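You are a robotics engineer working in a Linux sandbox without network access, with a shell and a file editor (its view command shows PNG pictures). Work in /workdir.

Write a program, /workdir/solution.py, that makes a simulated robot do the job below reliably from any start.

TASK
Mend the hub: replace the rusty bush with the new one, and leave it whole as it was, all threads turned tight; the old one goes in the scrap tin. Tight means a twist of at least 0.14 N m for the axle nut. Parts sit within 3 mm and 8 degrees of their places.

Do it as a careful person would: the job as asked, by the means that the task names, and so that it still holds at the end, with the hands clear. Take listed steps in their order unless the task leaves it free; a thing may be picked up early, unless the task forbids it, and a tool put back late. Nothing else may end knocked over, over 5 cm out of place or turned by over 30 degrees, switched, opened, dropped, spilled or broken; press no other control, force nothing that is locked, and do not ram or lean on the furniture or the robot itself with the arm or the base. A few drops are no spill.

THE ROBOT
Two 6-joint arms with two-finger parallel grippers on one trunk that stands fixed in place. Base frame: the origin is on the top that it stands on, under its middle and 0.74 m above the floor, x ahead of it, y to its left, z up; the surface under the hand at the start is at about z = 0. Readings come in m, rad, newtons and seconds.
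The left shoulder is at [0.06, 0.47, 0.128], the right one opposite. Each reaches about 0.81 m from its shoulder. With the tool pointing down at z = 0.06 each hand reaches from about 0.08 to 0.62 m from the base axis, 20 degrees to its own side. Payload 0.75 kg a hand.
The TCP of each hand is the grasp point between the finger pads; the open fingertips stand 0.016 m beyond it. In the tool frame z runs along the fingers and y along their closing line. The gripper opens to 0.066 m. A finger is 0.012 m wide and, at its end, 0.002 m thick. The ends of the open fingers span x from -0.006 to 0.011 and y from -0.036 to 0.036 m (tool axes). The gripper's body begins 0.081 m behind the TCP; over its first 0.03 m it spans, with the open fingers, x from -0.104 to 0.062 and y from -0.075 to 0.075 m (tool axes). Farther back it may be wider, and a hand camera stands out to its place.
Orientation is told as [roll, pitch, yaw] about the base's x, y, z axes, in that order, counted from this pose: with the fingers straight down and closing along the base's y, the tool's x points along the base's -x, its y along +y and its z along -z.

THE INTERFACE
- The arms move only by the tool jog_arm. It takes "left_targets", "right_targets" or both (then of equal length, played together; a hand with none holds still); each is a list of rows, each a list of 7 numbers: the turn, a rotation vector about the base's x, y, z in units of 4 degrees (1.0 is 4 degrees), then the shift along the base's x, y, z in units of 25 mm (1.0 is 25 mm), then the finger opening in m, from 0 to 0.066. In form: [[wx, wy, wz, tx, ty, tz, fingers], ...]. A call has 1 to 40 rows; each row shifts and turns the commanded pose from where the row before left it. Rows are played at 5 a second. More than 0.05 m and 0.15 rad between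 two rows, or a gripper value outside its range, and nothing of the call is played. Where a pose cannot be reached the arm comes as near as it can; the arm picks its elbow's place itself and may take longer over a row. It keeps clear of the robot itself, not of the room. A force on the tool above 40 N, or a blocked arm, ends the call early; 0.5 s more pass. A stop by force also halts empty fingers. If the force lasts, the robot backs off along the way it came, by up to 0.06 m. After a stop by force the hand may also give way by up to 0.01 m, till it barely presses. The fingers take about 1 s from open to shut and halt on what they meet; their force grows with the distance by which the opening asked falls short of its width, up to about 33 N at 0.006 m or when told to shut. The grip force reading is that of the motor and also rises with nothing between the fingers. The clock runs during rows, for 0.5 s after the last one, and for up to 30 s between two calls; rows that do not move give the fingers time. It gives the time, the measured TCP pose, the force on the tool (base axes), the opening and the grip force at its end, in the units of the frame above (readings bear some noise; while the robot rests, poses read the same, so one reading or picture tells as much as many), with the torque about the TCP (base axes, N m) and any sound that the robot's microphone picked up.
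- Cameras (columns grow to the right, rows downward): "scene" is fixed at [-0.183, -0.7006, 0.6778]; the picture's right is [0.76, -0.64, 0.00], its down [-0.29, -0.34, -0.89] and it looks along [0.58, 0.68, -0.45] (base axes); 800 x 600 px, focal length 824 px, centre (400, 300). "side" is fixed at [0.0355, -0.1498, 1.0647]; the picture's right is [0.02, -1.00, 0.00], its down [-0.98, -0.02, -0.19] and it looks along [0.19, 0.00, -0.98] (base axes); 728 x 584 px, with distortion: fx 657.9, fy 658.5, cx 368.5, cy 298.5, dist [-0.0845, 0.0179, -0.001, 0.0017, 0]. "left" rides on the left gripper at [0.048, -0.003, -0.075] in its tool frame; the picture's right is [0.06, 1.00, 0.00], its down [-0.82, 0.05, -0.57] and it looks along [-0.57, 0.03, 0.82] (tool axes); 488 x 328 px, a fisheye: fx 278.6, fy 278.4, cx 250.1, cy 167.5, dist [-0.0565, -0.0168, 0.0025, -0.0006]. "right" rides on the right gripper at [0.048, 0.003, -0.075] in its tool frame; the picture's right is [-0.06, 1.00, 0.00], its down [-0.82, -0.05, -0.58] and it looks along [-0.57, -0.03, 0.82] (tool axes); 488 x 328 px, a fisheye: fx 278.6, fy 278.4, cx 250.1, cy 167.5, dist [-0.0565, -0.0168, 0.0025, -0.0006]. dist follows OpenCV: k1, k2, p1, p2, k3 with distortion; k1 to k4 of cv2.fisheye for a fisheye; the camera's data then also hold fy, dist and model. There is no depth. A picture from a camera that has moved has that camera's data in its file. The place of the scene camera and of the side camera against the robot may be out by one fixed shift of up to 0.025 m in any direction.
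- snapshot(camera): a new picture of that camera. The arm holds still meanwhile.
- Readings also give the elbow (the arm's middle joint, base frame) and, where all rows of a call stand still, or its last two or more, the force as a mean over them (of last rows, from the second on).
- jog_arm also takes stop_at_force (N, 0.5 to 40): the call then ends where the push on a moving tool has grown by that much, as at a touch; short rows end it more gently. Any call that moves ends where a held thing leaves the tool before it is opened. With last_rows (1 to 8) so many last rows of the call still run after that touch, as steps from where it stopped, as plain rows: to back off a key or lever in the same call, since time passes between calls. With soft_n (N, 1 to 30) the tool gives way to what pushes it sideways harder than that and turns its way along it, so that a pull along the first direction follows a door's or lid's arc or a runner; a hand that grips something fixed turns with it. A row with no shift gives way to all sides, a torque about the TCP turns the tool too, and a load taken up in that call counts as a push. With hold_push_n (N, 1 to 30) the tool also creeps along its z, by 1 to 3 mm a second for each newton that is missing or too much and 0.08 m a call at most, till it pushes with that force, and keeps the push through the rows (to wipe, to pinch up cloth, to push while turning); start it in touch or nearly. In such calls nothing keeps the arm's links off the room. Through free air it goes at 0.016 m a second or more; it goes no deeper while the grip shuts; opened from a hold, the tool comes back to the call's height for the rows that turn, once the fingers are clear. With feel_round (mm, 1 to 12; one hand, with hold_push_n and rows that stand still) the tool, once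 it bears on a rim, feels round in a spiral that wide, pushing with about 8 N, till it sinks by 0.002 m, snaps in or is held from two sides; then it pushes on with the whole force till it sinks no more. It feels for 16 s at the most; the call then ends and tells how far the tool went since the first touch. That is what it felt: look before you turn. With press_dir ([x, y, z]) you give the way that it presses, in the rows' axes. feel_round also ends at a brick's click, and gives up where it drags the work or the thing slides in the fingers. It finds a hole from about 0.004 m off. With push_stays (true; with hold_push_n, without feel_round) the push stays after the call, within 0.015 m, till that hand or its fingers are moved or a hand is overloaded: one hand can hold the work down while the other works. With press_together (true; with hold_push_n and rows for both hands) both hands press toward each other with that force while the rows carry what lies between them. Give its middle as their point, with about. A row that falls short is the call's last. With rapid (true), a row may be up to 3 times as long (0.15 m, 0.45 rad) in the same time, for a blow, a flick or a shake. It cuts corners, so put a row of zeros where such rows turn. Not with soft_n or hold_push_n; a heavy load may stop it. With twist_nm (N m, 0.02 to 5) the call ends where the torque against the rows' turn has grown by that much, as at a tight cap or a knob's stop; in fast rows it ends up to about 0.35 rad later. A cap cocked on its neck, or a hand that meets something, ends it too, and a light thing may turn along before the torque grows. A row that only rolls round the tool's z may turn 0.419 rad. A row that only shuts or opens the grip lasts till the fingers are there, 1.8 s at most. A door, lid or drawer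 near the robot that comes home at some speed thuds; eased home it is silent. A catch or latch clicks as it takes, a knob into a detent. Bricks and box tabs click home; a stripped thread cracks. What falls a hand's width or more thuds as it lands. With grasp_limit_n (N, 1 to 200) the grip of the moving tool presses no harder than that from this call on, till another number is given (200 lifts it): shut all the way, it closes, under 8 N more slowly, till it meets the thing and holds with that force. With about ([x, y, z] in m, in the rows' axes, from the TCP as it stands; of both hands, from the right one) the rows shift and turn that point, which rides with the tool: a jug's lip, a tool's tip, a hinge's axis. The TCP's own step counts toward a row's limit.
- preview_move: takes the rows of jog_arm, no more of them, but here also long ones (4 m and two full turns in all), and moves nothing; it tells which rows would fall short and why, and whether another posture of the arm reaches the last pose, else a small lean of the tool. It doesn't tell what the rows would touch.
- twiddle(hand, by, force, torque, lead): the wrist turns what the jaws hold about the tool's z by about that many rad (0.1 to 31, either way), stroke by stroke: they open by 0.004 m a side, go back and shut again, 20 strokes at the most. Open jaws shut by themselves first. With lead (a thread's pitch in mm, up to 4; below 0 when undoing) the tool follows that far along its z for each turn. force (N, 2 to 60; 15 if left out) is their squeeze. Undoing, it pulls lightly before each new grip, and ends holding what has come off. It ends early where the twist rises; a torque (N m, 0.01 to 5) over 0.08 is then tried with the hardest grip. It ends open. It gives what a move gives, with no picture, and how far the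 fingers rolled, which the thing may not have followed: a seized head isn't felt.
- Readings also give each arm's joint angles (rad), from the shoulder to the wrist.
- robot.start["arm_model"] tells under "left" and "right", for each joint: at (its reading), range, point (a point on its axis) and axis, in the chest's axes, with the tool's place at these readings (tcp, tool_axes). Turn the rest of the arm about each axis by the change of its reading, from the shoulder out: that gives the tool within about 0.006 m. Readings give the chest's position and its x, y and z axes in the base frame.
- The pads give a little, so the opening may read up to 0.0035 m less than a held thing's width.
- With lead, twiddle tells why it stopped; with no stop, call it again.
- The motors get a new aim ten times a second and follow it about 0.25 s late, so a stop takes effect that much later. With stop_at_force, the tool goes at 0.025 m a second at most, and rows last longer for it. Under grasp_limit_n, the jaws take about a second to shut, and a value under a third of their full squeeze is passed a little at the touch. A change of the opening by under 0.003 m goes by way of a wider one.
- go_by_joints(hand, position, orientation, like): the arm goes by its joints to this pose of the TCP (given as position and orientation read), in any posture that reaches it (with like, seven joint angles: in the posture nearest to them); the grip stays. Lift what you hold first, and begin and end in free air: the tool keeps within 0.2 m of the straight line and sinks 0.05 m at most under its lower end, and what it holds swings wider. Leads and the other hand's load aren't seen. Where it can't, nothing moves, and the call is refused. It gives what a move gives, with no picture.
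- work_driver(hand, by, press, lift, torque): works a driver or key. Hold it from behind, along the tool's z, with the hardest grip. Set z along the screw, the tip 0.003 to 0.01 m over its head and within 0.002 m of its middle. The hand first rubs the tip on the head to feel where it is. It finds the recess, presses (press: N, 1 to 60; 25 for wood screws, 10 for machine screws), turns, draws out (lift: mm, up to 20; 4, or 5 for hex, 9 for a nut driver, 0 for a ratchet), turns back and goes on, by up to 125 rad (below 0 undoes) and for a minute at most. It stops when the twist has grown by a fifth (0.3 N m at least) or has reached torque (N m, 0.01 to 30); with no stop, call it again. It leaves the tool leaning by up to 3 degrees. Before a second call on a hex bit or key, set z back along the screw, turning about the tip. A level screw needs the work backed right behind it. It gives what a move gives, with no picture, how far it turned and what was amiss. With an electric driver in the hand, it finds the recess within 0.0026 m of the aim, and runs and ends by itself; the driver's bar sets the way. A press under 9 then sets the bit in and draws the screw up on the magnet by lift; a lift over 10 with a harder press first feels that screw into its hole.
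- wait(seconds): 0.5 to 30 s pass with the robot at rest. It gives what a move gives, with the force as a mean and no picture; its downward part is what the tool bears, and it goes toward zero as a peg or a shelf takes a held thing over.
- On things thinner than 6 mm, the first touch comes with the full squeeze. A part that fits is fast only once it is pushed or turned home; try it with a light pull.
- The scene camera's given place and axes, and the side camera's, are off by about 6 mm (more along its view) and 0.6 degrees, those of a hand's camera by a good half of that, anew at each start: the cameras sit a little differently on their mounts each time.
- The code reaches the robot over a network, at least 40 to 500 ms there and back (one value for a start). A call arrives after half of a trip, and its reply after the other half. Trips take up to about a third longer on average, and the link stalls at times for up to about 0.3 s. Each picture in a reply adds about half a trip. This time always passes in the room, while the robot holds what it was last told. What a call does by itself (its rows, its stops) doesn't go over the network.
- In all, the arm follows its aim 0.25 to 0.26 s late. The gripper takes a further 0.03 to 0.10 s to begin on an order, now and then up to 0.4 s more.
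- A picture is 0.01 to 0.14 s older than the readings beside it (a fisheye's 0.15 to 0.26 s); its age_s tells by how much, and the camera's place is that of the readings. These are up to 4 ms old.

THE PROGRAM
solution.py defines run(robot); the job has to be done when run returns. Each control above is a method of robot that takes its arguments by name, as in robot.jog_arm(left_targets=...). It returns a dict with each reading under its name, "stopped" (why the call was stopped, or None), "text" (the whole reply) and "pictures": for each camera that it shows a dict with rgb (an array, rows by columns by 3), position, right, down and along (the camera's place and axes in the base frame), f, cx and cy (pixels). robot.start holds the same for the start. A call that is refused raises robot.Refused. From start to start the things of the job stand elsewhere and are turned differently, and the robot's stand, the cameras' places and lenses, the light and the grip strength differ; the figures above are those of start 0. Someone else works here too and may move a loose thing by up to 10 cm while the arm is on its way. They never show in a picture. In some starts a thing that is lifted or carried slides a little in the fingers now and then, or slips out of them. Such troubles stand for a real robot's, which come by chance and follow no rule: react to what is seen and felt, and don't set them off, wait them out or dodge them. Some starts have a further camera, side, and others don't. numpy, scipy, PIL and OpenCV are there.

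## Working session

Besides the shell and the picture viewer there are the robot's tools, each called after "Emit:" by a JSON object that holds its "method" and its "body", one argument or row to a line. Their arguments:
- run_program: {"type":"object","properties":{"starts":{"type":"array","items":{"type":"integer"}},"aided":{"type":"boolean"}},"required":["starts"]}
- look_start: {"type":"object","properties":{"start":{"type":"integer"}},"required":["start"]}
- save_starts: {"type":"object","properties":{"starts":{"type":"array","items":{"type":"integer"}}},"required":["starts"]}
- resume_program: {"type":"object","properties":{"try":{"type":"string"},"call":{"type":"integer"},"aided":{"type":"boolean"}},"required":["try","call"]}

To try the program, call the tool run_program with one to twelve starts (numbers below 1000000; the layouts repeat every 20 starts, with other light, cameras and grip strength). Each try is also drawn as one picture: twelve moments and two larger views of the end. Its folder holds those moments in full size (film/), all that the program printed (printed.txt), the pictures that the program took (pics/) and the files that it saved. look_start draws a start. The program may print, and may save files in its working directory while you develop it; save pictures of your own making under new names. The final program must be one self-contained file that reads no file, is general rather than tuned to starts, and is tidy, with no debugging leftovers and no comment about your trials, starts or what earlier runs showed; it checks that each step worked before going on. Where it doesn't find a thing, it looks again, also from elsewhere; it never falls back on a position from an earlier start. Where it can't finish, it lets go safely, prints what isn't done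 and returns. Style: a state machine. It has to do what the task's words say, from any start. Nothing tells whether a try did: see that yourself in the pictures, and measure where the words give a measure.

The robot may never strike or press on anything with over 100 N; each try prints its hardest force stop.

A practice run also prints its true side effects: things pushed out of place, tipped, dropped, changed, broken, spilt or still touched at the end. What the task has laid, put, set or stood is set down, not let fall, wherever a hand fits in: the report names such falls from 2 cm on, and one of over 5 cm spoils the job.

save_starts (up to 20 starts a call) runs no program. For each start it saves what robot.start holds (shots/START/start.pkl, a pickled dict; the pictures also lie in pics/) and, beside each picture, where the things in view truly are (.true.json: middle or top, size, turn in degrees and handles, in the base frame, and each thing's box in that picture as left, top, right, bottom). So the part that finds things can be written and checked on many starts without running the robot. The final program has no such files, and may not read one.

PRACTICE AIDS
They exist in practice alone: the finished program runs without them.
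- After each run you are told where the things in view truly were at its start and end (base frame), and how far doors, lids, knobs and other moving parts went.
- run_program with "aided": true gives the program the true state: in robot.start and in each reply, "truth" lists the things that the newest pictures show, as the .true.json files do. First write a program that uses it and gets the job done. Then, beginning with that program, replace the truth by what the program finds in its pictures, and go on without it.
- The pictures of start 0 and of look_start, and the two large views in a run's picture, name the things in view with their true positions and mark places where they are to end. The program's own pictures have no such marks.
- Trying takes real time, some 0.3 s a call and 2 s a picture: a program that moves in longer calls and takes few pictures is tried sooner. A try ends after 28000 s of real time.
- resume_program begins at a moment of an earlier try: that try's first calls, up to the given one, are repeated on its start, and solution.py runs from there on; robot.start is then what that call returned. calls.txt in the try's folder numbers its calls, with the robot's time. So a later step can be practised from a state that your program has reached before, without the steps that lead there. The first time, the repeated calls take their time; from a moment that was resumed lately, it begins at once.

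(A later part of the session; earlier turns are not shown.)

```bash
cd /workdir && cat src/f_hands.py
```

```text
class Eyes(Bench):
    """Moving about and looking."""

    def __init__(self, robot):
        super().__init__()
        self.rig = Rig(robot)
        self.arms = self.left, self.right = self.rig.left, self.rig.right

    def nearest_arms(self, point):
        return sorted(self.arms, key=lambda arm: apart(arm.kin.shoulder, point))

    def other(self, arm):
        return self.left if arm is self.right else self.right

    def send_home(self, arm):
        if apart(arm.tool.p, arm.home.p) > 0.06 or arm.tool.p[2] < arm.home.p[2] - 0.06:
            arm.move(*self.route(arm, arm.home))

    def travel(self, arm, goal):
        self.send_home(self.other(arm))
        if apart(arm.tool.p, goal.p) < 0.012 and np.linalg.norm(turn_vector(goal.R @ arm.tool.R.T)) < 0.2:
            arm.move(goal, speed=0.015)
        else:
            arm.move(*self.route(arm, goal))

    def look(self, arm):
        """A picture; it tells anew how a held part sits in the fingers, and then leaves that part out."""
        view = arm.look()
        part = arm.part
        if part:
            fit = part.in_hand(view, arm.tool, arm.hold)
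            note('in hand', part.name, round(fit.share, 2), change(fit, arm.tool @ arm.hold))
            if fit.share > SURE - 0.1:
                arm.hold = arm.tool.inverse() @ fit
            arm.hold.share = fit.share
            view.cover((arm.tool @ arm.hold).place(part.hull()))
        return view

    def look_at(self, arm, point, distance):
        pose = self.viewpoint(arm, point, distance)
        if not pose:
            raise Setback(f'the {arm.name} arm cannot look at {np.round(point, 2)}')
        self.travel(arm, pose)
        return self.look(arm)

    def sight_hub(self, arm, view, close=True):
        """Correct the arm, and the picture's place, by where the picture shows the hub."""
        radius = 0.006 if close else 0.025
        if self.sprocket.seated:
            true = self.hub
            seen = find_sprocket(view, true, radius, (2 if close else 6) * DEG, 12 * DEG)
        else:
            true = Fit(at_height(self.hub.p, BUSH_TOP), self.hub.R)
            empty = None if self.rusty.seated or self.bush.seated else self.socket
            shape = hub_shape(self.socket if self.rusty.seated else None, empty)
            seen = find_bare_hub(view, true, shape, radius, 0.008 if close else 0.04)
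        note('hub', round(seen.share, 2), change(seen, true))
        if seen.share < SURE:
            if close:
                return self.sight_hub(arm, view, False)
            raise Setback('the hub does not show as it should')
        arm.correct(seen, true)
        arm.register(view)
        return view

    def look_at_hub(self, arm):
        return self.look_at(arm, at_height(self.hub.p, PLATE), 0.17)

    def visit_hub(self, arm):
        return self.sight_hub(arm, self.look_at_hub(arm), close=False)

    def shows_seated(self, part, view):
        """Whether the picture shows the part on its seat."""
        seat = self.seat(part)
        if part is self.nut:
            fit = part.on_axle(view, seat.p)
            note('nut seated', round(fit.share, 2), change(fit, seat))
            return fit.share > 0.45
        fit = part.locate(view, seat, 0.004)
        note('seated', part.name, round(fit.share, 2), change(fit, seat), np.round((view.on_level(view.project(fit.p), seat.p[2]) - seat.p) * 1000, 1))
        if part is self.sprocket:
            return fit.share > SURE and abs(fit.p[2] - seat.p[2]) < 0.008 and abs(wrap(fit.yaw - seat.yaw)) < 6 * DEG
        return fit.share > 0.45 and apart(view.on_level(view.project(fit.p), seat.p[2]), seat.p) < 0.0035

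    def recognise(self, part, view, guess, radius):
        """Whether the picture shows the part near the guess; notes its pose if so."""
        fit = part.locate(view, guess, radius)
        note('recognise', part.name, round(fit.share, 2), change(fit, guess))
        rivals = [other for other in (self.nut, self.spacer, self.bush) if other is not part and part is not self.sprocket]
        if fit.share < SURE or any(other.locate(view, fit, 0.002).share > fit.share + 0.05 for other in rivals):
            return False
        part.pose = part.resting(fit)
        return True

    def confirm(self, part, guess):
        """Whether a close look at the guess shows the part. A lying one is looked at from an end."""
        for arm in self.nearest_arms(guess.p):
            ends = part.ends(guess) if guess.lies else [guess]
            for end in sorted(ends, key=lambda end: end.R[:, 2] @ toward(arm.kin.bearing(end.p))):
                way = (heading(-end.R[:, 2]), 20 * DEG) if end.lies else ()
                pose = self.viewpoint(arm, end.p, 0.13 + part.radius, *way)
                if pose:
                    self.travel(arm, pose)
                    return self.recognise(part, self.look(arm), end, 0.015)
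        return False

    def sweep(self, centre, distance, arms=None):
        """Pictures of the bench with the points that they aim at: at centre, then farther and farther round it."""
        points = [np.array([x, y, BOARD / 2]) for x in (0.18, 0.36) for y in np.arange(-0.42, 0.43, 0.14)]
        points.sort(key=lambda p: apart(p, centre) + 0.2 * (p[1] * centre[1] < 0))
        for point in [at_height(centre, BOARD / 2)] + points:
            arm = (arms or self.nearest_arms(point))[0]
            pose = self.viewpoint(arm, point, distance)
            if pose:
                self.travel(arm, pose)
                yield point, self.look(arm)

    def pick_out(self, part, view, level, centre, radius):
        """Whether one of the likely things in the picture turns out to be the part."""
        standing, lying = part.scan(view, level, centre, radius)
        note('scan', np.round(centre, 2), [(np.round(f.p, 3), round(float(f.share), 2)) for f in standing + lying])
        likely = [fit for fit in standing if fit.share > SURE - 0.05] + [fit for fit in lying if fit.share > 0.3]
        likely = [fit for fit in likely if self.overlap(part.middle(fit)[None] + UP * 0.004, 0, [part]) < 0]
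        return any(self.confirm(part, fit) for fit in distinct(likely, 3, 0.025))

    def find_on_hub(self, part):
        """Whether a lost part turns up on its seat or elsewhere on the hub."""
        view = self.look_at_hub(self.nearest_arms(self.hub.p)[0])
        if self.shows_seated(part, view):
            part.pose, part.seated = self.seat(part), True
            return True
        return self.pick_out(part, view, PLATE if self.sprocket.seated else HUB_TOP, self.hub.p, 0.07)

    def find(self, part):
        """Look for a loose part where it was, then farther and farther round there."""
        last = part.pose
        centre = last.p if last else self.hub.p + [-0.1, 0.16, 0]
        if not (last and self.confirm(part, last)
                or apart(centre, self.hub.p) < 0.1 and self.find_on_hub(part)
                or any(self.pick_out(part, view, BOARD / 2, point, 0.17) for point, view in self.sweep(centre, 0.25))):
            raise Setback(f'the {part.name} is nowhere to be seen')
        if part is self.sprocket and not part.seated and abs(wrap(part.pose.yaw - last.yaw)) > np.pi / 2:
            part.pose = part.pose.spun(np.pi)

    def find_tin(self, arm):
        for point, view in self.sweep(self.tin.p if self.tin else self.hub.p + [-0.03, 0.2, 0], 0.27, [arm]):
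            tin = find_tin(view)
            if tin and apart(tin.p, point) > 0.015:
                tin = find_tin(self.look_at(arm, tin.p, 0.27))
            if tin:
                self.tin = tin
                note('tin', tin.p, round(tin.yaw / DEG))
                return
        raise Setback('the scrap tin is nowhere to be seen')

    def choose_spot(self, arm, part, for_both=False):
        """Look for bare ground to park the part on, where this arm or both arms reach it."""
        centres = [self.hub.p + [x, y * arm.side, 0] for x, y in ((-0.06, 0.24), (-0.12, 0.1), (-0.06, 0.36))]
        for centre in centres * (not for_both) + [(0.19, 0.0)]:
            centre = at_height(centre, BOARD / 2)
            spot = self.free_spot(self.arms if for_both else [arm], part, self.look_at(arm, centre, 0.34), centre)
            note('spot', part.name, spot)
            if spot is not None:
                part.spot = spot
                return
        raise Setback(f'there is no room to park the {part.name}')


class Hands(Eyes):
    """Taking and putting."""

    def close_in(self, arm, part, hold):
        """Bring the open fingers round the part, by sight."""
        arm.fingers(part.width + 0.02)
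        grip = part.pose @ hold.inverse()
        over = UP * (part.summit(part.pose) + 0.008 - grip.place(UP * TIP)[2])
        self.travel(arm, grip.shifted(over))
        for _ in range(4):
            view = arm.look()
            if part.seated:
                self.sight_hub(arm, view)
            elif not self.recognise(part, view, part.pose, 0.012):
                raise Setback(f'the {part.name} is no longer where it was')
            grip = part.pose @ hold.inverse()
            if arm.near(grip.shifted(over), 3 * MM):
                break
            arm.move(grip.shifted(over), speed=0.015)
        arm.move(grip, speed=0.006)
        arm.settle(grip, 1 * MM, 3)

    def shut_on(self, arm, part):
        arm.fingers(0)
        if not -0.0035 < arm.gap - part.width < (0.0035 if part.pose.lies else 0.001):
            raise Setback(f'the fingers did not shut on the {part.name}')

    def lift(self, arm, part):
        """Lift the gripped part clear; tells whether it came."""
        grip = arm.tool
        arm.part, arm.hold = part, grip.inverse() @ part.pose
        arm.hold.p[1] = 0
        for height, lag in ((0.01, 0.008), (self.lift_height(part), 0.012)):
            arm.move(grip.shifted(UP * height), speed=0.006, free=False)
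            note('lift', round((grip.p[2] + height - arm.tool.p[2]) * 1000, 1), arm.value('contact_force'))
            if arm.tool.p[2] < grip.p[2] + height - lag or part is self.nut and arm.value('contact_force')[2] < -10:
                arm.move(grip, speed=0.006, free=False)
                arm.part = None
                return False
        part.seated = False
        self.look(arm)
        return True

    def grab(self, arm, part, hold):
        if part.seated or part is self.sprocket and part.pose.p[2] < HUB_TOP:
            self.visit_hub(arm)
        self.close_in(arm, part, hold)
        self.shut_on(arm, part)
        if not self.lift(arm, part):
            raise Setback(f'the {part.name} does not come')

    def stand_up(self, part):
        """Take a lying part with the hand leaning one way, and put it down with the hand leaning the other way."""
        for arm in self.nearest_arms(part.pose.p):
            hold = self.lying_hold(arm, part)
            if hold:
                self.choose_spot(arm, part)
                self.grab(arm, part, hold)
                return self.park(arm)
        raise Setback(f'no arm can take the lying {part.name}')

    def pass_over(self, arm, part):
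        """Have this arm bring the part within reach of the other."""
        hold = self.hold(arm, part, False)
        if not hold:
            raise Setback(f'no arm can take the {part.name}')
        self.choose_spot(arm, part, for_both=True)
        self.grab(arm, part, hold)
        self.park(arm)

    def take(self, part, arms, for_hub=False):
        """Take the part with that of these arms which has to lean least, and tell which."""
        for _ in range(4):
            if part.pose.lies:
                self.stand_up(part)
                continue
            ways = [(arm, hold) for arm in arms for hold in [self.hold(arm, part, for_hub)] if hold]
            if not ways:
                self.pass_over(self.other(arms[0]), part)
                continue
            arm, hold = max(ways, key=lambda way: round(way[1].tilt, 2))
            if part.pose.p[2] < HUB_TOP:
                part.spot = part.pose.p - UP * part.height
            self.grab(arm, part, hold)
            return arm
        raise Setback(f'the {part.name} does not get into a good place for taking')

    def lower(self, arm, goal, beyond):
        """Go straight down till something bears the hand, or so far beyond the goal; tells the height over the goal."""
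        slack = arm.slack()
        for height in np.arange(arm.tool.p[2] - goal.p[2], -beyond - 2 * slack, -0.6 * slack)[1:]:
            arm.move(goal.shifted(UP * height), speed=0.005, free=False)
            if arm.tool.p[2] - goal.p[2] - height > slack:
                break
        arm.move(arm.tool.shifted(UP * 0.001), free=False)
        note('lowered', change(arm.tool, goal))
        return arm.tool.p[2] - goal.p[2]

    def let_go(self, arm):
        part = arm.part
        part.pose = part.resting(arm.tool @ arm.hold)
        arm.part = None
        arm.fingers(part.width + 0.016)
        arm.rise(part.summit(part.pose) + 0.012 - arm.tool.place(UP * TIP)[2])

    def hover(self, arm, spot, height):
        """Bring the held part so high over the spot, and look."""
        self.travel(arm, (self.putting(arm, spot) @ arm.hold.inverse()).shifted(UP * height))
        return self.look(arm)

    def set_down(self, arm, spot):
        self.hover(arm, spot, 0.022)
        goal = self.putting(arm, spot) @ arm.hold.inverse()
        height = self.lower(arm, goal, 0.02)
        if height > 0.012:
            height = self.lower(arm, goal, 0.02)
        if abs(height) > 0.019:
            raise Setback(f'the {arm.part.name} found no footing')
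        self.let_go(arm)

    def park(self, arm):
        part = arm.part
        self.set_down(arm, part.spot)
        if not self.recognise(part, arm.look(), part.pose, 0.012):
            self.find(part)

    def line_up(self, arm, pose, over):
        """Bring the held part over this pose on the hub, by sight; tells the tool's pose that puts it there."""
        for _ in range(4):
            view = self.look(arm)
            if arm.hold.share <= SURE - 0.1:
                raise Setback(f'the {arm.part.name} does not sit well in the fingers')
            if arm.part is not self.sprocket:
                self.sight_hub(arm, view)
            goal = pose @ arm.hold.inverse()
            if arm.near(goal.shifted(over), 1.5 * MM):
                break
            arm.settle(goal.shifted(over), tries=2)
        arm.settle(goal.shifted(over))
        return goal

    def insert(self, arm):
        """Put the held part on its seat and let go. Where it stands up on an edge, try a little aside or turned."""
        part = arm.part
        over = UP * part.rise(self.seat(part))
        seat = aim = self.spin(arm, part, self.seat(part), arm.hold, part.spins(), over[2])
        if not seat:
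            raise Setback(f'the {part.name} is held the wrong way for its seat')
        self.travel(arm, (seat @ arm.hold.inverse()).shifted(over))
        outward = about_z(arm.kin.bearing(seat.p))
        for attempt, aside in enumerate(((-2, 0), (2, 0), (0, 2), (0, -2), (-4, 0), (4, 0), (0, 0))):
            goal = self.line_up(arm, aim, over)
            height = self.lower(arm, goal, 0.004)
            if height < 0.007 and part is self.nut:
                self.sight_hub(arm, self.look(arm))
                height = (arm.tool @ arm.hold).p[2] - seat.p[2]
                note('seen height', round(height * 1000, 1))
            if height < 0.005:
                self.let_go(arm)
                part.pose, part.seated = seat, True
                return
            arm.move(goal.shifted(over), speed=0.008, free=False)
            if part is self.sprocket and height < 0.03:
                aim = Fit(aim.p, seat.R).spun((-1) ** attempt * (attempt // 2 + 1) * 3 * DEG)
            else:
                aim = seat.shifted(outward[:, :2] @ aside * MM)
        raise Setback(f'the {part.name} does not go onto its seat')
```

```bash
cd /workdir && cat src/g_job.py
```

```text
class Job(Hands):
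    """The state machine. Each state does one step, checks it and names the next state.

    After a setback the hands are freed and the same state begins anew, from what is then found on the bench.
    """

    def __init__(self, robot):
        super().__init__(robot)
        self.wrench, self.setbacks = None, 0

    def survey(self):
        for arm in self.arms:
            arm.go_home()
        self.find_hub()
        for arm in (self.right, self.left):
            self.visit_hub(arm)
        self.wrench = self.nearest_arms(self.hub.p)[0]
        return 'find_loose_things'

    def find_hub(self):
        for y in (0, 0.15, -0.15):
            point = np.array([0.34, y, PLATE])
            fits, _ = self.sprocket.scan(self.look_at(self.right, point, 0.25), PLATE - self.sprocket.height, point, 0.16)
            if best(fits).share > SURE - 0.1:
                fit = self.sprocket.locate(self.look_at(self.right, best(fits).p, 0.19), best(fits), 0.02)
                note('hub', best(fits).share, fit.share, fit.p)
                if fit.share > SURE:
                    self.hub = Fit(at_height(fit.p, PLATE), about_z(fit.yaw))
                    self.right.correct(fit, self.hub)
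                    for part in (self.nut, self.spacer, self.sprocket):
                        part.pose, part.seated = self.seat(part), True
                    return
        raise Setback('the hub is nowhere to be seen')

    def find_loose_things(self):
        self.find_tin(self.left)
        self.find(self.bush)
        self.choose_spot(self.right, self.sprocket)
        return 'take_off_nut'

    def sight_nut(self, view):
        """Note how high the nut sits on the axle and how it is turned, if the picture shows that well."""
        fit = self.nut.on_axle(view, self.hub.p)
        note('nut', round(fit.share, 2), np.round((fit.p - at_height(self.hub.p, 0.15)) * 1000, 1), round(fit.yaw / DEG))
        if fit.share > 0.45:
            self.nut.pose = Fit(at_height(self.hub.p, fit.p[2]), about_z(fit.yaw))

    def nut_height(self):
        return self.nut.pose.p[2] - self.nut.height - NUT_SEAT

    def wrench_pose(self, arm, roll):
        """A grip on the nut's flats with the last joint at most that far rolled, anticlockwise from above."""
        bearing = arm.kin.bearing(self.hub.p)
        yaw = bearing + roll - np.sign(roll) * self.nut.period / 2
        yaw += wrap(self.nut.pose.yaw - yaw, self.nut.period)
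        return arm.within_reach(Fit(self.nut.pose.p + UP * (TIP - self.nut.depth), tool_axes(yaw)), self.nut.stretch)

    def reach_for_nut(self, arm):
        self.sight_nut(self.visit_hub(arm))
        arm.fingers(0.036)
        self.travel(arm, arm.within_reach(self.wrench_pose(arm, 0.5).shifted(UP * 0.016)))
        self.sight_nut(self.sight_hub(arm, arm.look()))
        arm.move(self.wrench_pose(arm, 0.5), speed=0.006)

    def grip_nut(self, arm, roll):
        """With the fingers round the nut: open, roll back and shut on its flats."""
        arm.fingers(0.036)
        arm.roll(roll - np.sign(roll) * 0.2 - arm.rolled)
        self.sight_nut(self.sight_hub(arm, arm.look()))
        arm.settle(self.wrench_pose(arm, roll), 0.7 * MM, 4)
        note('grip', change(arm.tool, self.wrench_pose(arm, roll)))
        self.shut_on(arm, self.nut)

    def turn_nut(self, arm, angle, step=0.4, **options):
        """Turn the gripped nut anticlockwise from above; tells whether it went all the way."""
        before = arm.rolled
        done = arm.roll(angle, step, **options)
        turned = arm.rolled - before
        height = np.clip(self.nut.pose.p[2] + PITCH * turned / (2 * np.pi), NUT_SEAT + self.nut.height, self.nut.top + 0.001)
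        self.nut.pose = Fit(at_height(self.hub.p, height), self.nut.pose.spun(turned).R)
        return done

    def unscrew_nut(self, arm):
        """Give the nut as many turns as its thread needs, and more while it does not come."""
        self.reach_for_nut(arm)
        needed = (NUT_FREE + 0.0008 - NUT_SEAT - self.nut_height()) / PITCH * 2 * np.pi
        for _ in range(4):
            while needed > 0:
                self.grip_nut(arm, -ROLL)
                needed -= ROLL - arm.rolled
                self.turn_nut(arm, ROLL - arm.rolled)
            self.grip_nut(arm, 0.5)
            if self.lift(arm, self.nut):
                return
            needed = 3 * np.pi
        raise Setback('the nut does not come off')

    def take_off(self, arm, part):
        """Get the part off the hub and onto the bench."""
        if not part.seated:
            self.find(part)
        if part.pose.p[2] > HUB_TOP:
            self.choose_spot(arm, part)
            if part is self.nut and part.seated:
                self.unscrew_nut(arm)
            else:
                self.take(part, [arm])
            self.park(arm)

    def take_off_nut(self):
        self.take_off(self.wrench, self.nut)
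        return 'take_off_spacer'

    def take_off_spacer(self):
        self.take_off(self.wrench, self.spacer)
        return 'take_off_sprocket'

    def take_off_sprocket(self):
        self.take_off(self.right, self.sprocket)
        return 'find_rusty_bush'

    def find_rusty_bush(self):
        view = self.visit_hub(self.left)
        shares = [rust(view, self.bush_seat(k)) for k in range(4)]
        note('rust', np.round(shares, 2))
        if max(shares) < sorted(shares)[-2] + 0.1:
            raise Setback('no bush shows as rusty')
        self.socket = int(np.argmax(shares))
        self.rusty.pose, self.rusty.seated = self.seat(self.rusty), True
        return 'scrap_rusty_bush'

    def in_tin(self, part):
        x, y, _ = np.abs(self.tin.inverse().place(at_height(part.middle(part.pose), TIN_TOP)))
        return x < 0.05 and y < 0.037

    def scrap_rusty_bush(self):
        arm, rusty = self.left, self.rusty
        if not rusty.seated:
            self.find(rusty)
        self.find_tin(arm)
        if not self.in_tin(rusty):
            rusty.spot = at_height(self.tin.p, BOARD)
            self.take(rusty, [arm])
            for _ in range(4):
                self.find_tin(arm)
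                rusty.spot = at_height(self.tin.p, BOARD)
                view = self.hover(arm, rusty.spot, 0.055)
                share = tin_scores(view, redness(view), grid(self.tin.p, 0.008, 0.004), self.tin.yaw, 0.3).max()
                note('tin under', round(share, 2))
                if share > SURE:
                    break
            self.set_down(arm, rusty.spot)
            self.find_tin(arm)
            if not self.in_tin(rusty):
                raise Setback('the rusty bush is not in the tin')
        return 'fit_new_bush'

    def fit(self, part):
        """Get the part from the bench onto its seat."""
        if not part.seated:
            self.find(part)
        if part.seated:
            return
        arms = [self.right] if part is self.sprocket else self.nearest_arms(self.seat(part).p)
        arm = self.take(part, arms, for_hub=True)
        self.insert(arm)
        view = self.look_at_hub(arm)
        if part is not self.sprocket:
            self.sight_hub(arm, view, close=False)
        if not self.shows_seated(part, view):
            part.seated = False
            raise Setback(f'the {part.name} does not show on its seat')

    def fit_new_bush(self):
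        self.fit(self.bush)
        return 'fit_sprocket'

    def fit_sprocket(self):
        self.fit(self.sprocket)
        return 'fit_spacer'

    def fit_spacer(self):
        self.fit(self.spacer)
        return 'fit_nut'

    def fit_nut(self):
        self.fit(self.nut)
        return 'run_nut_down'

    def run_nut_down(self):
        arm = self.wrench
        self.reach_for_nut(arm)
        for _ in range(14):
            self.grip_nut(arm, ROLL)
            if not self.turn_nut(arm, -ROLL - arm.rolled, 0.3, twist_nm=0.12):
                if self.nut_height() < 0.003:
                    return 'tighten_nut'
                self.grip_nut(arm, -ROLL)
                self.turn_nut(arm, ROLL - arm.rolled)
        raise Setback('the nut does not run down')

    def tighten_nut(self):
        """Turn in small steps till the twist is well over what is asked, or the flats begin to prise the fingers open."""
        arm = self.wrench
        if apart(arm.tool.p, self.hub.p) > 0.01 or arm.tool.p[2] > self.nut.top + 0.012:
            self.reach_for_nut(arm)
        self.grip_nut(arm, 1.5)
        gap, twists = arm.gap, []
        while len(twists) < 40 and arm.gap < gap + 0.0014 and sum(twists[-3:]) < 3 * 0.24:
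            self.turn_nut(arm, -0.04)
            twists.append(arm.twist)
        note('twists', np.round(twists, 2))
        arm.fingers(0.036)
        arm.rise(0.025)
        self.sight_nut(self.visit_hub(arm))
        if np.mean(twists[-4:]) < 0.18 or self.nut_height() > 0.003:
            raise Setback('the nut is not tight')
        return 'withdraw'

    def withdraw(self):
        for arm in self.arms:
            self.send_home(arm)
        return 'done'

    def free_hands(self):
        """Put down what a hand still holds, note where a part was lost, and lift the open fingers clear."""
        for arm in self.arms:
            part = arm.part
            if part and arm.holds(part):
                arm.rise(0.01)
                if self.setbacks > 1 and part is not self.sprocket:
                    self.choose_spot(arm, part)
                self.set_down(arm, part.spot)
            elif part:
                part.pose = part.standing(at_height(arm.tool.p, BOARD / 2), (arm.tool @ arm.hold).yaw)
                part.seated, arm.part = False, None
            if arm.opening < 0.03:
                arm.fingers(arm.gap + 0.016)
            if arm.tool.p[2] < 0.2:
                arm.rise(0.025)

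    def work(self, state='survey'):
        troubled = False
        while state != 'done' and self.setbacks <= 6:
            try:
                if troubled:
                    self.free_hands()
                troubled = False
                checkpoint(self, state)
                state, self.setbacks = getattr(self, state)(), 0
            except Setback as setback:
                say(f'{state}: {setback}')
                self.setbacks, troubled = self.setbacks + 1, True
        if state != 'done':
            self.give_up(state)

    def give_up(self, state):
        print(f'The hub is not mended: the step "{state.replace("_", " ")}" and those after it are not done.')
        for step in (self.free_hands, self.withdraw):
            try:
                step()
            except Setback as setback:
                print(setback)


def run(robot):
    Job(robot).work()
```

```bash
cd /workdir && cat src/e_bench.py && cat src/c_parts.py
```

```text
class Bench:
    """What is known about the things on the bench, and which poses of a hand they allow."""

    def __init__(self):
        self.parts = Nut(), Spacer(), Sprocket(), RustyBush(), NewBush()
        self.nut, self.spacer, self.sprocket, self.rusty, self.bush = self.parts
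        self.hub = self.tin = self.socket = None

    def bush_seat(self, k):
        return Fit(at_height(self.hub.place(seat_of(k)), BUSH_TOP), self.hub.R)

    def seat(self, part):
        if part.entry == BUSH_TOP:
            return self.bush_seat(self.socket)
        return Fit(at_height(self.hub.p, part.top), self.hub.R)

    def obstacles(self, without):
        """Upright slabs with round ends, as (one end, other end, radius, top)."""
        columns = [(np.zeros(3), 0.07, 0.25)]
        if self.hub:
            columns += [(self.hub.p, radius, top) for radius, top in (
                (0.095, 0.022), (0.067, HUB_TOP), (0.016, BUSH_TOP), (0.006, AXLE_TOP))]
            columns += [(self.bush_seat(k).p, 0.013, BUSH_TOP) for k in range(4) if k != self.socket]
        for part in self.parts:
            if part.pose and part not in without:
                middle, summit = part.middle(part.pose), part.summit(part.pose)
                columns += [(middle, part.radius, summit - part.boss), (middle, part.width / 2, summit)]
        slabs = [(p, p, radius, top) for p, radius, top in columns]
        if self.tin:
            corners = self.tin.place(np.array([(1, 1, 0), (1, -1, 0), (-1, -1, 0), (-1, 1, 0)]) * [0.053, 0.041, 0])
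            slabs += [(a, b, 0.004, 0.046) for a, b in zip(corners, np.roll(corners, 1, 0))]
        return slabs

    def overlap(self, points, margin, without=()):
        """How far the points would have to rise to be over the ground and over all that lies within margin."""
        depth = -points[:, 2].min()
        for a, b, radius, top in self.obstacles(without):
            along, offset = (b - a)[:2], points[:, :2] - a[:2]
            share = np.clip(offset @ along / (along @ along + 1e-12), 0, 1)
            near = np.linalg.norm(offset - share[:, None] * along, axis=1) < radius + margin
            depth = max(depth, (top - points[near, 2]).max(initial=-1))
        return depth

    def allows(self, arm, part, tool, lift, stretch):
        """Whether the arm reaches a pose and the one so far over it, with the hand open round the part and clear."""
        over = tool.shifted(UP * lift)
        return (max(arm.stretch(tool), arm.stretch(over)) < stretch and tool.place(BODY)[:, 2].min() > 0.022
                and self.overlap(tool.place(hand_points(part.width + 0.02)), 0.005, [part]) < -0.001
                and arm.joints(tool) is not None and arm.joints(over) is not None)

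    def spin(self, arm, part, pose, hold, spins, lift):
        """The pose, turned by one of the spins so that the arm can put the part there; None if none will do."""
        bearing = arm.kin.bearing(pose.p)
        for spin in sorted(spins, key=lambda spin: abs(wrap((pose @ hold.inverse()).yaw + spin - np.pi - bearing))):
            if self.allows(arm, part, (pose.spun(spin) @ hold.inverse()).shifted(UP * 0.005), lift - 0.005, part.stretch):
                return pose.spun(spin)
        return None

    def lift_height(self, part):
        """How far the part has to go straight up from where it is."""
        if part.pose.p[2] > HUB_TOP and apart(part.pose.p, self.seat(part).p) < 0.01:
            return max(part.rise(part.pose), 0.015)
        return 0.03

    def hold(self, arm, part, for_hub):
        """The most upright way to take the part where it stands, that also serves at its seat if asked; or None."""
        ahead = arm.kin.bearing(part.pose.p) - part.pose.yaw
        ways = [(yaw, lean) for yaw in np.arange(0, 2 * np.pi - 0.01, part.period or 10 * DEG)
                for lean in np.arange(-20, part.lean + 1, 2) * DEG]
        seat = self.seat(part)
        for yaw, lean in sorted(ways, key=lambda way: abs(way[1]) + 0.1 * abs(wrap(way[0] - ahead))):
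            hold = part.hold(yaw, lean)
            if self.allows(arm, part, part.pose @ hold.inverse(), self.lift_height(part), part.stretch - 0.003) and (
                    not for_hub or self.spin(arm, part, seat, hold, part.spins(), part.rise(seat) + 0.004)):
                return hold
        return None

    def lying_hold(self, arm, part):
        """The most leaning way to take the lying part, whose top is then the end that faces the camera; or None."""
        for lean in np.arange(38, -20, -4) * DEG:
            hold = part.lying_hold(lean)
            for end in sorted(part.ends(part.pose), key=lambda end: end.R[:, 2] @ toward(arm.kin.bearing(end.p))):
                if self.allows(arm, part, end @ hold.inverse(), 0.04, part.stretch):
                    part.pose = end
                    return hold
        return None

    def putting(self, arm, spot):
        """The held part's pose on the spot: upright, or tipped so little that it rights itself, or else lying."""
        part = arm.part
        axis = unit(np.cross(UP, arm.hold.R[2]) + 1e-9)
        for tilt in np.array([0, 8, 16, 24, 30] + [90] * part.pose.lies) * DEG:
            pose = Fit(spot, turn(axis * tilt))
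            pose = pose.shifted(at_height(spot - part.middle(pose), spot[2] - pose.place(part.hull())[:, 2].min()))
            pose = self.spin(arm, part, pose, arm.hold, np.arange(0, 360, 10) * DEG, 0.03)
            if pose:
                return pose
        raise Setback(f'the {arm.name} arm cannot put the {part.name} down there')

    def viewpoint(self, arm, point, distance, yaw=None, slant=0.0):
        """A pose of the tool that shows the point from about that distance, leaning by about slant; or None."""
        aside = (10 if arm.part else 22) * DEG
        sight = np.array([-np.sin(aside), 0, np.cos(aside)])
        for farther in np.arange(0, 0.15, 0.02):
            for lean in sorted(np.arange(-35, 50, 5) * DEG, key=lambda lean: abs(lean - slant)):
                R = tool_axes(arm.kin.bearing(point) if yaw is None else yaw, lean)
                pose = Fit(point - R @ (arm.mount.p + sight * (distance + farther)), R)
                if (arm.stretch(pose) < 0.95 and apart(pose.p, arm.kin.shoulder) > 0.2 and arm.joints(pose) is not None
                        and self.overlap(pose.place(arm.points()), 0.015, [arm.part]) < -0.012):
                    return pose
        return None

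    def route(self, arm, goal):
        """Poses that lead to the goal over everything between, and no higher."""
        points = arm.points()
        way = [arm.tool] + [arm.pose(q) for q in arm.line(arm.q, goal, 0.02)]
        needed = []
        for pose in way:
            for _ in range(2):
                placed = pose.place(points)
                rise = max(0, self.overlap(placed, 0.02, [arm.part]) + 0.015, 0.06 - placed[:, 2].min())
                pose = arm.within_reach(pose.shifted(UP * rise))
            needed.append(pose.p[2])
        needed = np.max([needed[:1] + needed[:-1], needed, needed[1:] + needed[-1:]], axis=0)
        heights = np.minimum(np.maximum.accumulate(needed), np.maximum.accumulate(needed[::-1])[::-1])
        return [arm.within_reach(Fit(at_height(pose.p, z), pose.R)) for pose, z in zip(way, heights)] + [goal]

    def free_spot(self, arms, part, view, centre):
        """The place near centre that these arms reach, where the picture shows bare ground and nothing known is near."""
        places, doubt = bare_places(view, centre, part.radius * 0.6 + 0.014)
        usable = (places[:, 0] > 0.15) & (places[:, 0] < 0.44 - part.radius)
        for arm in arms:
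            usable &= np.abs(np.linalg.norm((places - arm.kin.shoulder)[:, :2], axis=1) - 0.395) < 0.155
        for other in self.parts:
            if other is not part and other.spot is not None:
                usable &= np.linalg.norm((places - other.spot)[:, :2], axis=1) > other.radius + part.radius + 0.04
        cost = doubt + 1.5 * np.linalg.norm((places - centre)[:, :2], axis=1)
        for k in np.argsort(cost):
            if usable[k] and self.overlap(places[k:k + 1], part.radius + part.room, [part]) <= 0:
                return places[k]
        return None


class Part:
    """A loose part, with its frame in the middle of its top face.

    pose is where it was last known to be, and seated tells that this is its place on the hub.
    """

    boss = 0.0
    period = None
    entry = AXLE_TOP
    stretch = 0.955
    lean = 26
    room = 0.055

    def __init__(self, name, face, top, width, height, depth):
        self.name, self.top, self.width, self.height, self.depth = name, top, width, height, depth
        self.radius = width / 2
        self.face, self.barrel = Shape(face), barrel_shape(width / 2, height)
        self.end = Shape(face + [(circle(width / 2, -height, 36), 'foot', 'foot', 0)])
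        self.pinch = np.array([0.003, 0, TIP - 0.004])
        self.pose, self.seated, self.spot = None, False, None

    def hull(self):
        return np.vstack([circle(self.radius, z, 16)[0] for z in (0, -self.height)])

    def middle(self, fit):
        return fit.p - fit.R[:, 2] * self.height / 2

    def summit(self, fit):
        return max(fit.place(self.hull())[:, 2].max(), fit.p[2] + self.boss)

    def rise(self, fit):
        """How far it has to go up from this pose on its seat to be clear."""
        return self.entry + HOVER - fit.p[2] + self.height

    def standing(self, spot, yaw=0.0):
        return Fit(spot + UP * self.height, about_z(yaw))

    def lying(self, spot, yaw):
        """On its side, with the top face toward yaw."""
        R = about_z(yaw) @ turn([0, np.pi / 2, 0]) @ about_z(np.pi / 2)
        return Fit(spot + UP * self.width / 2 + R[:, 2] * self.height / 2, R)

    def ends(self, fit):
        """The two ways to tell how it lies: with either end as its top."""
        return [self.lying(self.middle(fit) - UP * self.width / 2, heading(fit.R[:, 2] * side)) for side in (1, -1)]

    def resting(self, fit):
        """The nearest pose in which it stands or lies level."""
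        return self.ends(fit)[0] if fit.lies else self.standing(self.middle(fit) - UP * self.height / 2, fit.yaw)

    def hold(self, yaw, lean):
        """Its pose in a tool that takes it from above, turned against it by yaw."""
        R = tool_axes(yaw, lean)
        below = 0.004 * np.cos(lean) + 0.005 * abs(np.sin(lean))
        return Fit(UP * (self.boss - self.depth + below) - R @ self.pinch, R).inverse()

    def lying_hold(self, lean):
        """Its pose in a tool that takes it as it lies, with the camera facing its top."""
        pose, R = self.lying(np.zeros(3), np.pi), tool_axes(0, lean)
        return Fit(np.array([-self.height / 6, 0, self.width / 2 - 0.002]) - R @ self.pinch, R).inverse() @ pose

    def spins(self):
        """The turns about its axis that make no difference on the hub."""
        return np.arange(-180, 180, 10) * DEG

    def locate(self, view, guess, radius, depth=0.007, tilt=0.015):
        """The best fit of its face within radius of the guess, and up to depth nearer or farther."""
        sight = guess.p - view.p
        reach = int(radius / np.linalg.norm(sight) * view.focal[0]) + 1
        if guess.lies:
            shape, spins = self.end, np.arange(-3, 4) * 8 * DEG
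        else:
            shape, spins = self.face, np.arange(-0.4, 0.5, 0.2) * self.period if self.period else [0.0]
        rough = [best(slide(view, shape, guess.shifted(unit(sight) * farther).spun(spin), reach) for spin in spins)
                 for farther in (-depth, 0, depth)]
        return best(fit_shape(view, shape, fit, FINE, 0.005, tilt, 0.15 if len(spins) > 1 else tilt) for fit in rough)

    def in_hand(self, view, tool, hold):
        """Its pose in the fingers. Distance and tilt show poorly, so they stay unless it has clearly slid or tipped."""
        def seen(tip, reach):
            guess = slide(view, self.face, tool @ Fit(hold.p, turn([0, tip, 0]) @ hold.R), reach)
            return fit_shape(view, self.face, guess, FINE, 0.003, 0.01, 0.05)

        held, fit = tool @ hold, seen(0, 8)
        kept = Fit(view.p + unit(fit.p - view.p) * np.linalg.norm(held.p - view.p), held.R, fit.share)
        slid = np.linalg.norm(kept.p - held.p) > 1.5 * MM
        if slid or fit.share < 0.8:
            other = best(seen(tip, 22) for tip in np.arange(-6, 7) * 5 * DEG)
            moved = np.linalg.norm(np.cross(other.p - held.p, unit(held.p - view.p))) > 1.5 * MM
            if (moved or other.R[:, 2] @ held.R[:, 2] < np.cos(8 * DEG)) and other.share > fit.share + 0.15:
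                return other
        return fit if slid else kept

    def scan(self, view, level, centre, radius, count=4):
        """The likeliest standing and lying poses of the part on a level within radius of centre."""
        rows, columns = view.clear.shape
        tiles = np.stack(np.meshgrid(np.arange(20, columns, 40), np.arange(20, rows, 40)), -1).reshape(-1, 2)
        standing, lying = [], []
        for tile in tiles[view.ray(tiles)[:, 2] < -0.45]:
            spot = view.on_level(tile, level)
            if (apart(spot, centre) < radius + 0.1 * np.linalg.norm(spot - view.p)
                    and view.clear[tile[1] - 20:tile[1] + 20, tile[0] - 20:tile[0] + 20].any()):
                standing.append(slide(view, self.face, self.standing(spot), 20))
                lying += [slide(view, self.barrel, self.lying(spot, heading(view.p - spot) + yaw), 20, 2)
                          for yaw in np.arange(-90, 90, 15) * DEG]
        standing, lying = (distinct([fit for fit in fits if apart(fit.p, centre) < radius], count)
                           for fits in (standing, lying))
        return [self.locate(view, fit, 0.002) for fit in standing], lying


class Nut(Part):
    period = np.pi / 3
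    stretch = 0.978

    def __init__(self):
        face = [(hexagon(0.01047, 0, shares=np.linspace(0.2, 0.8, 6)), 'rim', 'rim', 0),
                (circle(0.006, 0, 24, side=-1), 'flat', 'bores', 0)]
        super().__init__('axle nut', face, NUT_FREE + 0.011, 0.019, 0.011, 0.008)
        self.radius, self.pinch[0] = 0.011, 0.0
        self.walls = Shape([(hexagon(0.01097, z, shares=np.linspace(0.15, 0.85, 8)), 'foot', name, 0)
                            for z, name in ((0.0012, 'rim'), (-0.0094, 'foot'))]
                           + [(circle(0.0063, 0.0009, 24), 'foot', 'bore', 0)])

    def on_axle(self, view, axle):
        """Its height and turn on the axle, from the edges that face the camera."""
        tries = [slide(view, self.walls, Fit(at_height(axle, z), about_z(yaw)), 0)
                 for z in np.arange(NUT_SEAT - 0.001, NUT_FREE + 0.004, 0.0005) + self.height
                 for yaw in np.arange(0, self.period, 5 * DEG)]
        return fit_shape(view, self.walls, best(tries), FINE[1:], 0.0003, 0.005, 0.1, 0.002)


class Spacer(Part):
    def __init__(self):
        face = [(circle(0.01084, 0, 36), 'rim', 'rim', 0), (circle(0.0067, 0, 24, side=-1), 'flat', 'bores', 0)]
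        super().__init__('spacer', face, NUT_SEAT, 0.022, 0.014, 0.010)


class NewBush(Part):
    entry = BUSH_TOP

    def __init__(self):
        face = [(circle(0.01145, 0, 36), 'flat', 'rim', 1), (circle(0.00675, 0, 36, side=-1), 'flat', 'bores', 1)]
        super().__init__('new bush', face, BUSH_TOP, 0.026, 0.024, 0.0085)


class RustyBush(Part):
    entry = BUSH_TOP

    def __init__(self):
        face = [(circle(0.0125, 0, 36), 'rim', 'rim', 0), (circle(0.00505, 0, 16, side=-1), 'flat', 'bores', 0)]
        super().__init__('rusty bush', face, BUSH_TOP, 0.026, 0.024, 0.0085)


class Sprocket(Part):
    """Its frame lies in the middle of its plate's top; it is taken by its boss."""

    boss = BOSS_TOP - PLATE
    lean = 34
    room = 0.03

    def __init__(self):
        super().__init__('sprocket', [(circle(0.069, 0, 36), 'rim', 'rim', 0)], PLATE, 0.042, 0.026, 0.011)
        self.radius = 0.069

    def hull(self):
        return np.vstack([circle(radius, z, count)[0] for radius, z, count in (
            (0.069, -0.007, 36), (0.05, -0.007, 24), (0.04, -0.026, 20), (0.02, -0.026, 12))] + [-UP * 0.026])

    def spins(self):
        return [0.0]

    def resting(self, fit):
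        return fit if fit.tilt > 2.5 * DEG else super().resting(fit)

    def locate(self, view, guess, radius, depth=None, tilt=None):
        return find_sprocket(view, guess, radius, 20 * DEG, 45 * DEG)

    def in_hand(self, view, tool, hold):
        return find_sprocket(view, tool @ hold, 0.008, 20 * DEG, 15 * DEG)

    def scan(self, view, level, centre, radius, count=3):
        places = grid(at_height(centre, level + self.height), radius, 0.005)
        score = toothed(view, places, np.eye(3)[None], 2.5)
        rough = distinct([Fit(places[k], np.eye(3), score[k]) for k in np.argsort(-score)[:400]], count, 0.04)
        return [self.locate(view, fit, 0.015) for fit in rough], []


def distinct(fits, count, spacing=0.015):
    """The best fits that lie apart from each other."""
    chosen = []
    for fit in sorted(fits, key=lambda fit: -fit.share):
        if len(chosen) < count and all(apart(fit.p, other.p) > spacing for other in chosen):
            chosen.append(fit)
    return chosen


def find_bare_hub(view, guess, shape, radius, play):
    """The best fit of the bare hub within radius of the guess; play tells how far off its angles may be."""
    sight = guess.p - view.p
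    reach = int(radius / np.linalg.norm(sight) * view.focal[0]) + 1
    rough = [best(slide(view, shape, Fit(guess.p + sight * height / sight[2], guess.R @ about_z(spin)), reach, 1 + reach // 20)
                  for spin in (-play, 0, play)) for height in np.arange(-3, 4) * 0.003]
    return best(fit_shape(view, shape, fit, ((4, None),) + FINE, tilt=play, spin=play, anchor=Fit(fit.p, guess.R))
                for fit in rough + [guess])


def rust(view, top):
    """How much redder than blue the face of a bush at this pose shows, as a share."""
    uv = view.project(top.place(circle(0.0095, 0, 24)[0]))
    colours = view.colours(uv[view.sees(uv)]) + 10
    return float(np.median(1 - colours[:, 2] / colours[:, 0])) if len(colours) > 5 else 0.0


def is_red(colours):
    red, green, blue = np.moveaxis(colours, -1, 0)
    return (red > 1.35 * green + 12) & (green - blue < 0.22 * (red - green))


def tin_outline(margin):
    corners = np.array([(1, 1, 0), (-1, 1, 0), (-1, -1, 0), (1, -1, 0)]) * (np.array([0.055, 0.0425, 0]) + margin)
    return polygon(corners, np.linspace(0.2, 0.8, 5))[0]


def redness(view):
    red = is_red(cv2.GaussianBlur(view.image, (0, 0), 1)) & view.clear
    return cv2.GaussianBlur(red.astype(np.float32), (0, 0), 1.5)


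def tin_scores(view, red, places, yaw, least):
    """How well the red tin suits each place; less than the share least of its rim in view counts against it."""
    a, b = (view.project(tin_outline(margin) @ about_z(yaw).T + places[:, None]) for margin in (-0.007, 0.007))
    seen = view.sees(a) & view.sees(b)
    gain = (view.colours(a, red) - view.colours(b, red)) * seen
    return gain.sum(1) / np.maximum(seen.sum(1), least * seen.shape[1])


def find_tin(view):
    """The pose of the red tin's rim, if the picture shows most of it."""
    red = redness(view)
    _, _, sizes, middles = cv2.connectedComponentsWithStats((red > 0.5).astype(np.uint8))
    fits = []
    for middle in middles[1:][(sizes[1:, 4] > 800) & (view.ray(middles[1:])[:, 2] < -0.6)]:
        places = grid(view.on_level(middle, TIN_TOP), 0.03, 0.004)
        for yaw in np.arange(0, 180, 7.5) * DEG:
            score = tin_scores(view, red, places, yaw, 0.7)
            fits.append(Fit(places[score > score.max() - 0.02].mean(0), about_z(yaw), score.max()))
    return best(fits) if fits and best(fits).share > 0.72 else None


def bare_places(view, centre, radius):
    """Places round centre where the picture shows bare ground within radius, and how doubtful each of them is."""
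    step = 0.003
    places = grid(at_height(centre, BOARD / 2), 0.18, step)
    size = int(round(np.sqrt(len(places))))
    uv = view.project(places).reshape(size, size, 2)
    colours = view.colours(uv, cv2.GaussianBlur(view.image, (0, 0), 1))
    shade = cv2.GaussianBlur(np.log(np.maximum(colours, 0) + 20), (0, 0), 0.7)
    busy = np.hypot(cv2.Sobel(shade, -1, 1, 0), cv2.Sobel(shade, -1, 0, 1)).max(2)
    busy[~view.sees(uv) | is_red(colours)] = 9
    busy[[0, -1]] = busy[:, [0, -1]] = 9
    near, wide = (cv2.dilate(busy, cv2.getStructuringElement(cv2.MORPH_ELLIPSE, (2 * int(r / step) + 1,) * 2)).ravel()
                  for r in (radius, radius + 0.025))
    return places[near < 0.8], (np.maximum(near, 0.3) + 0.4 * np.clip(wide, 0.5, 1.5))[near < 0.8]
```

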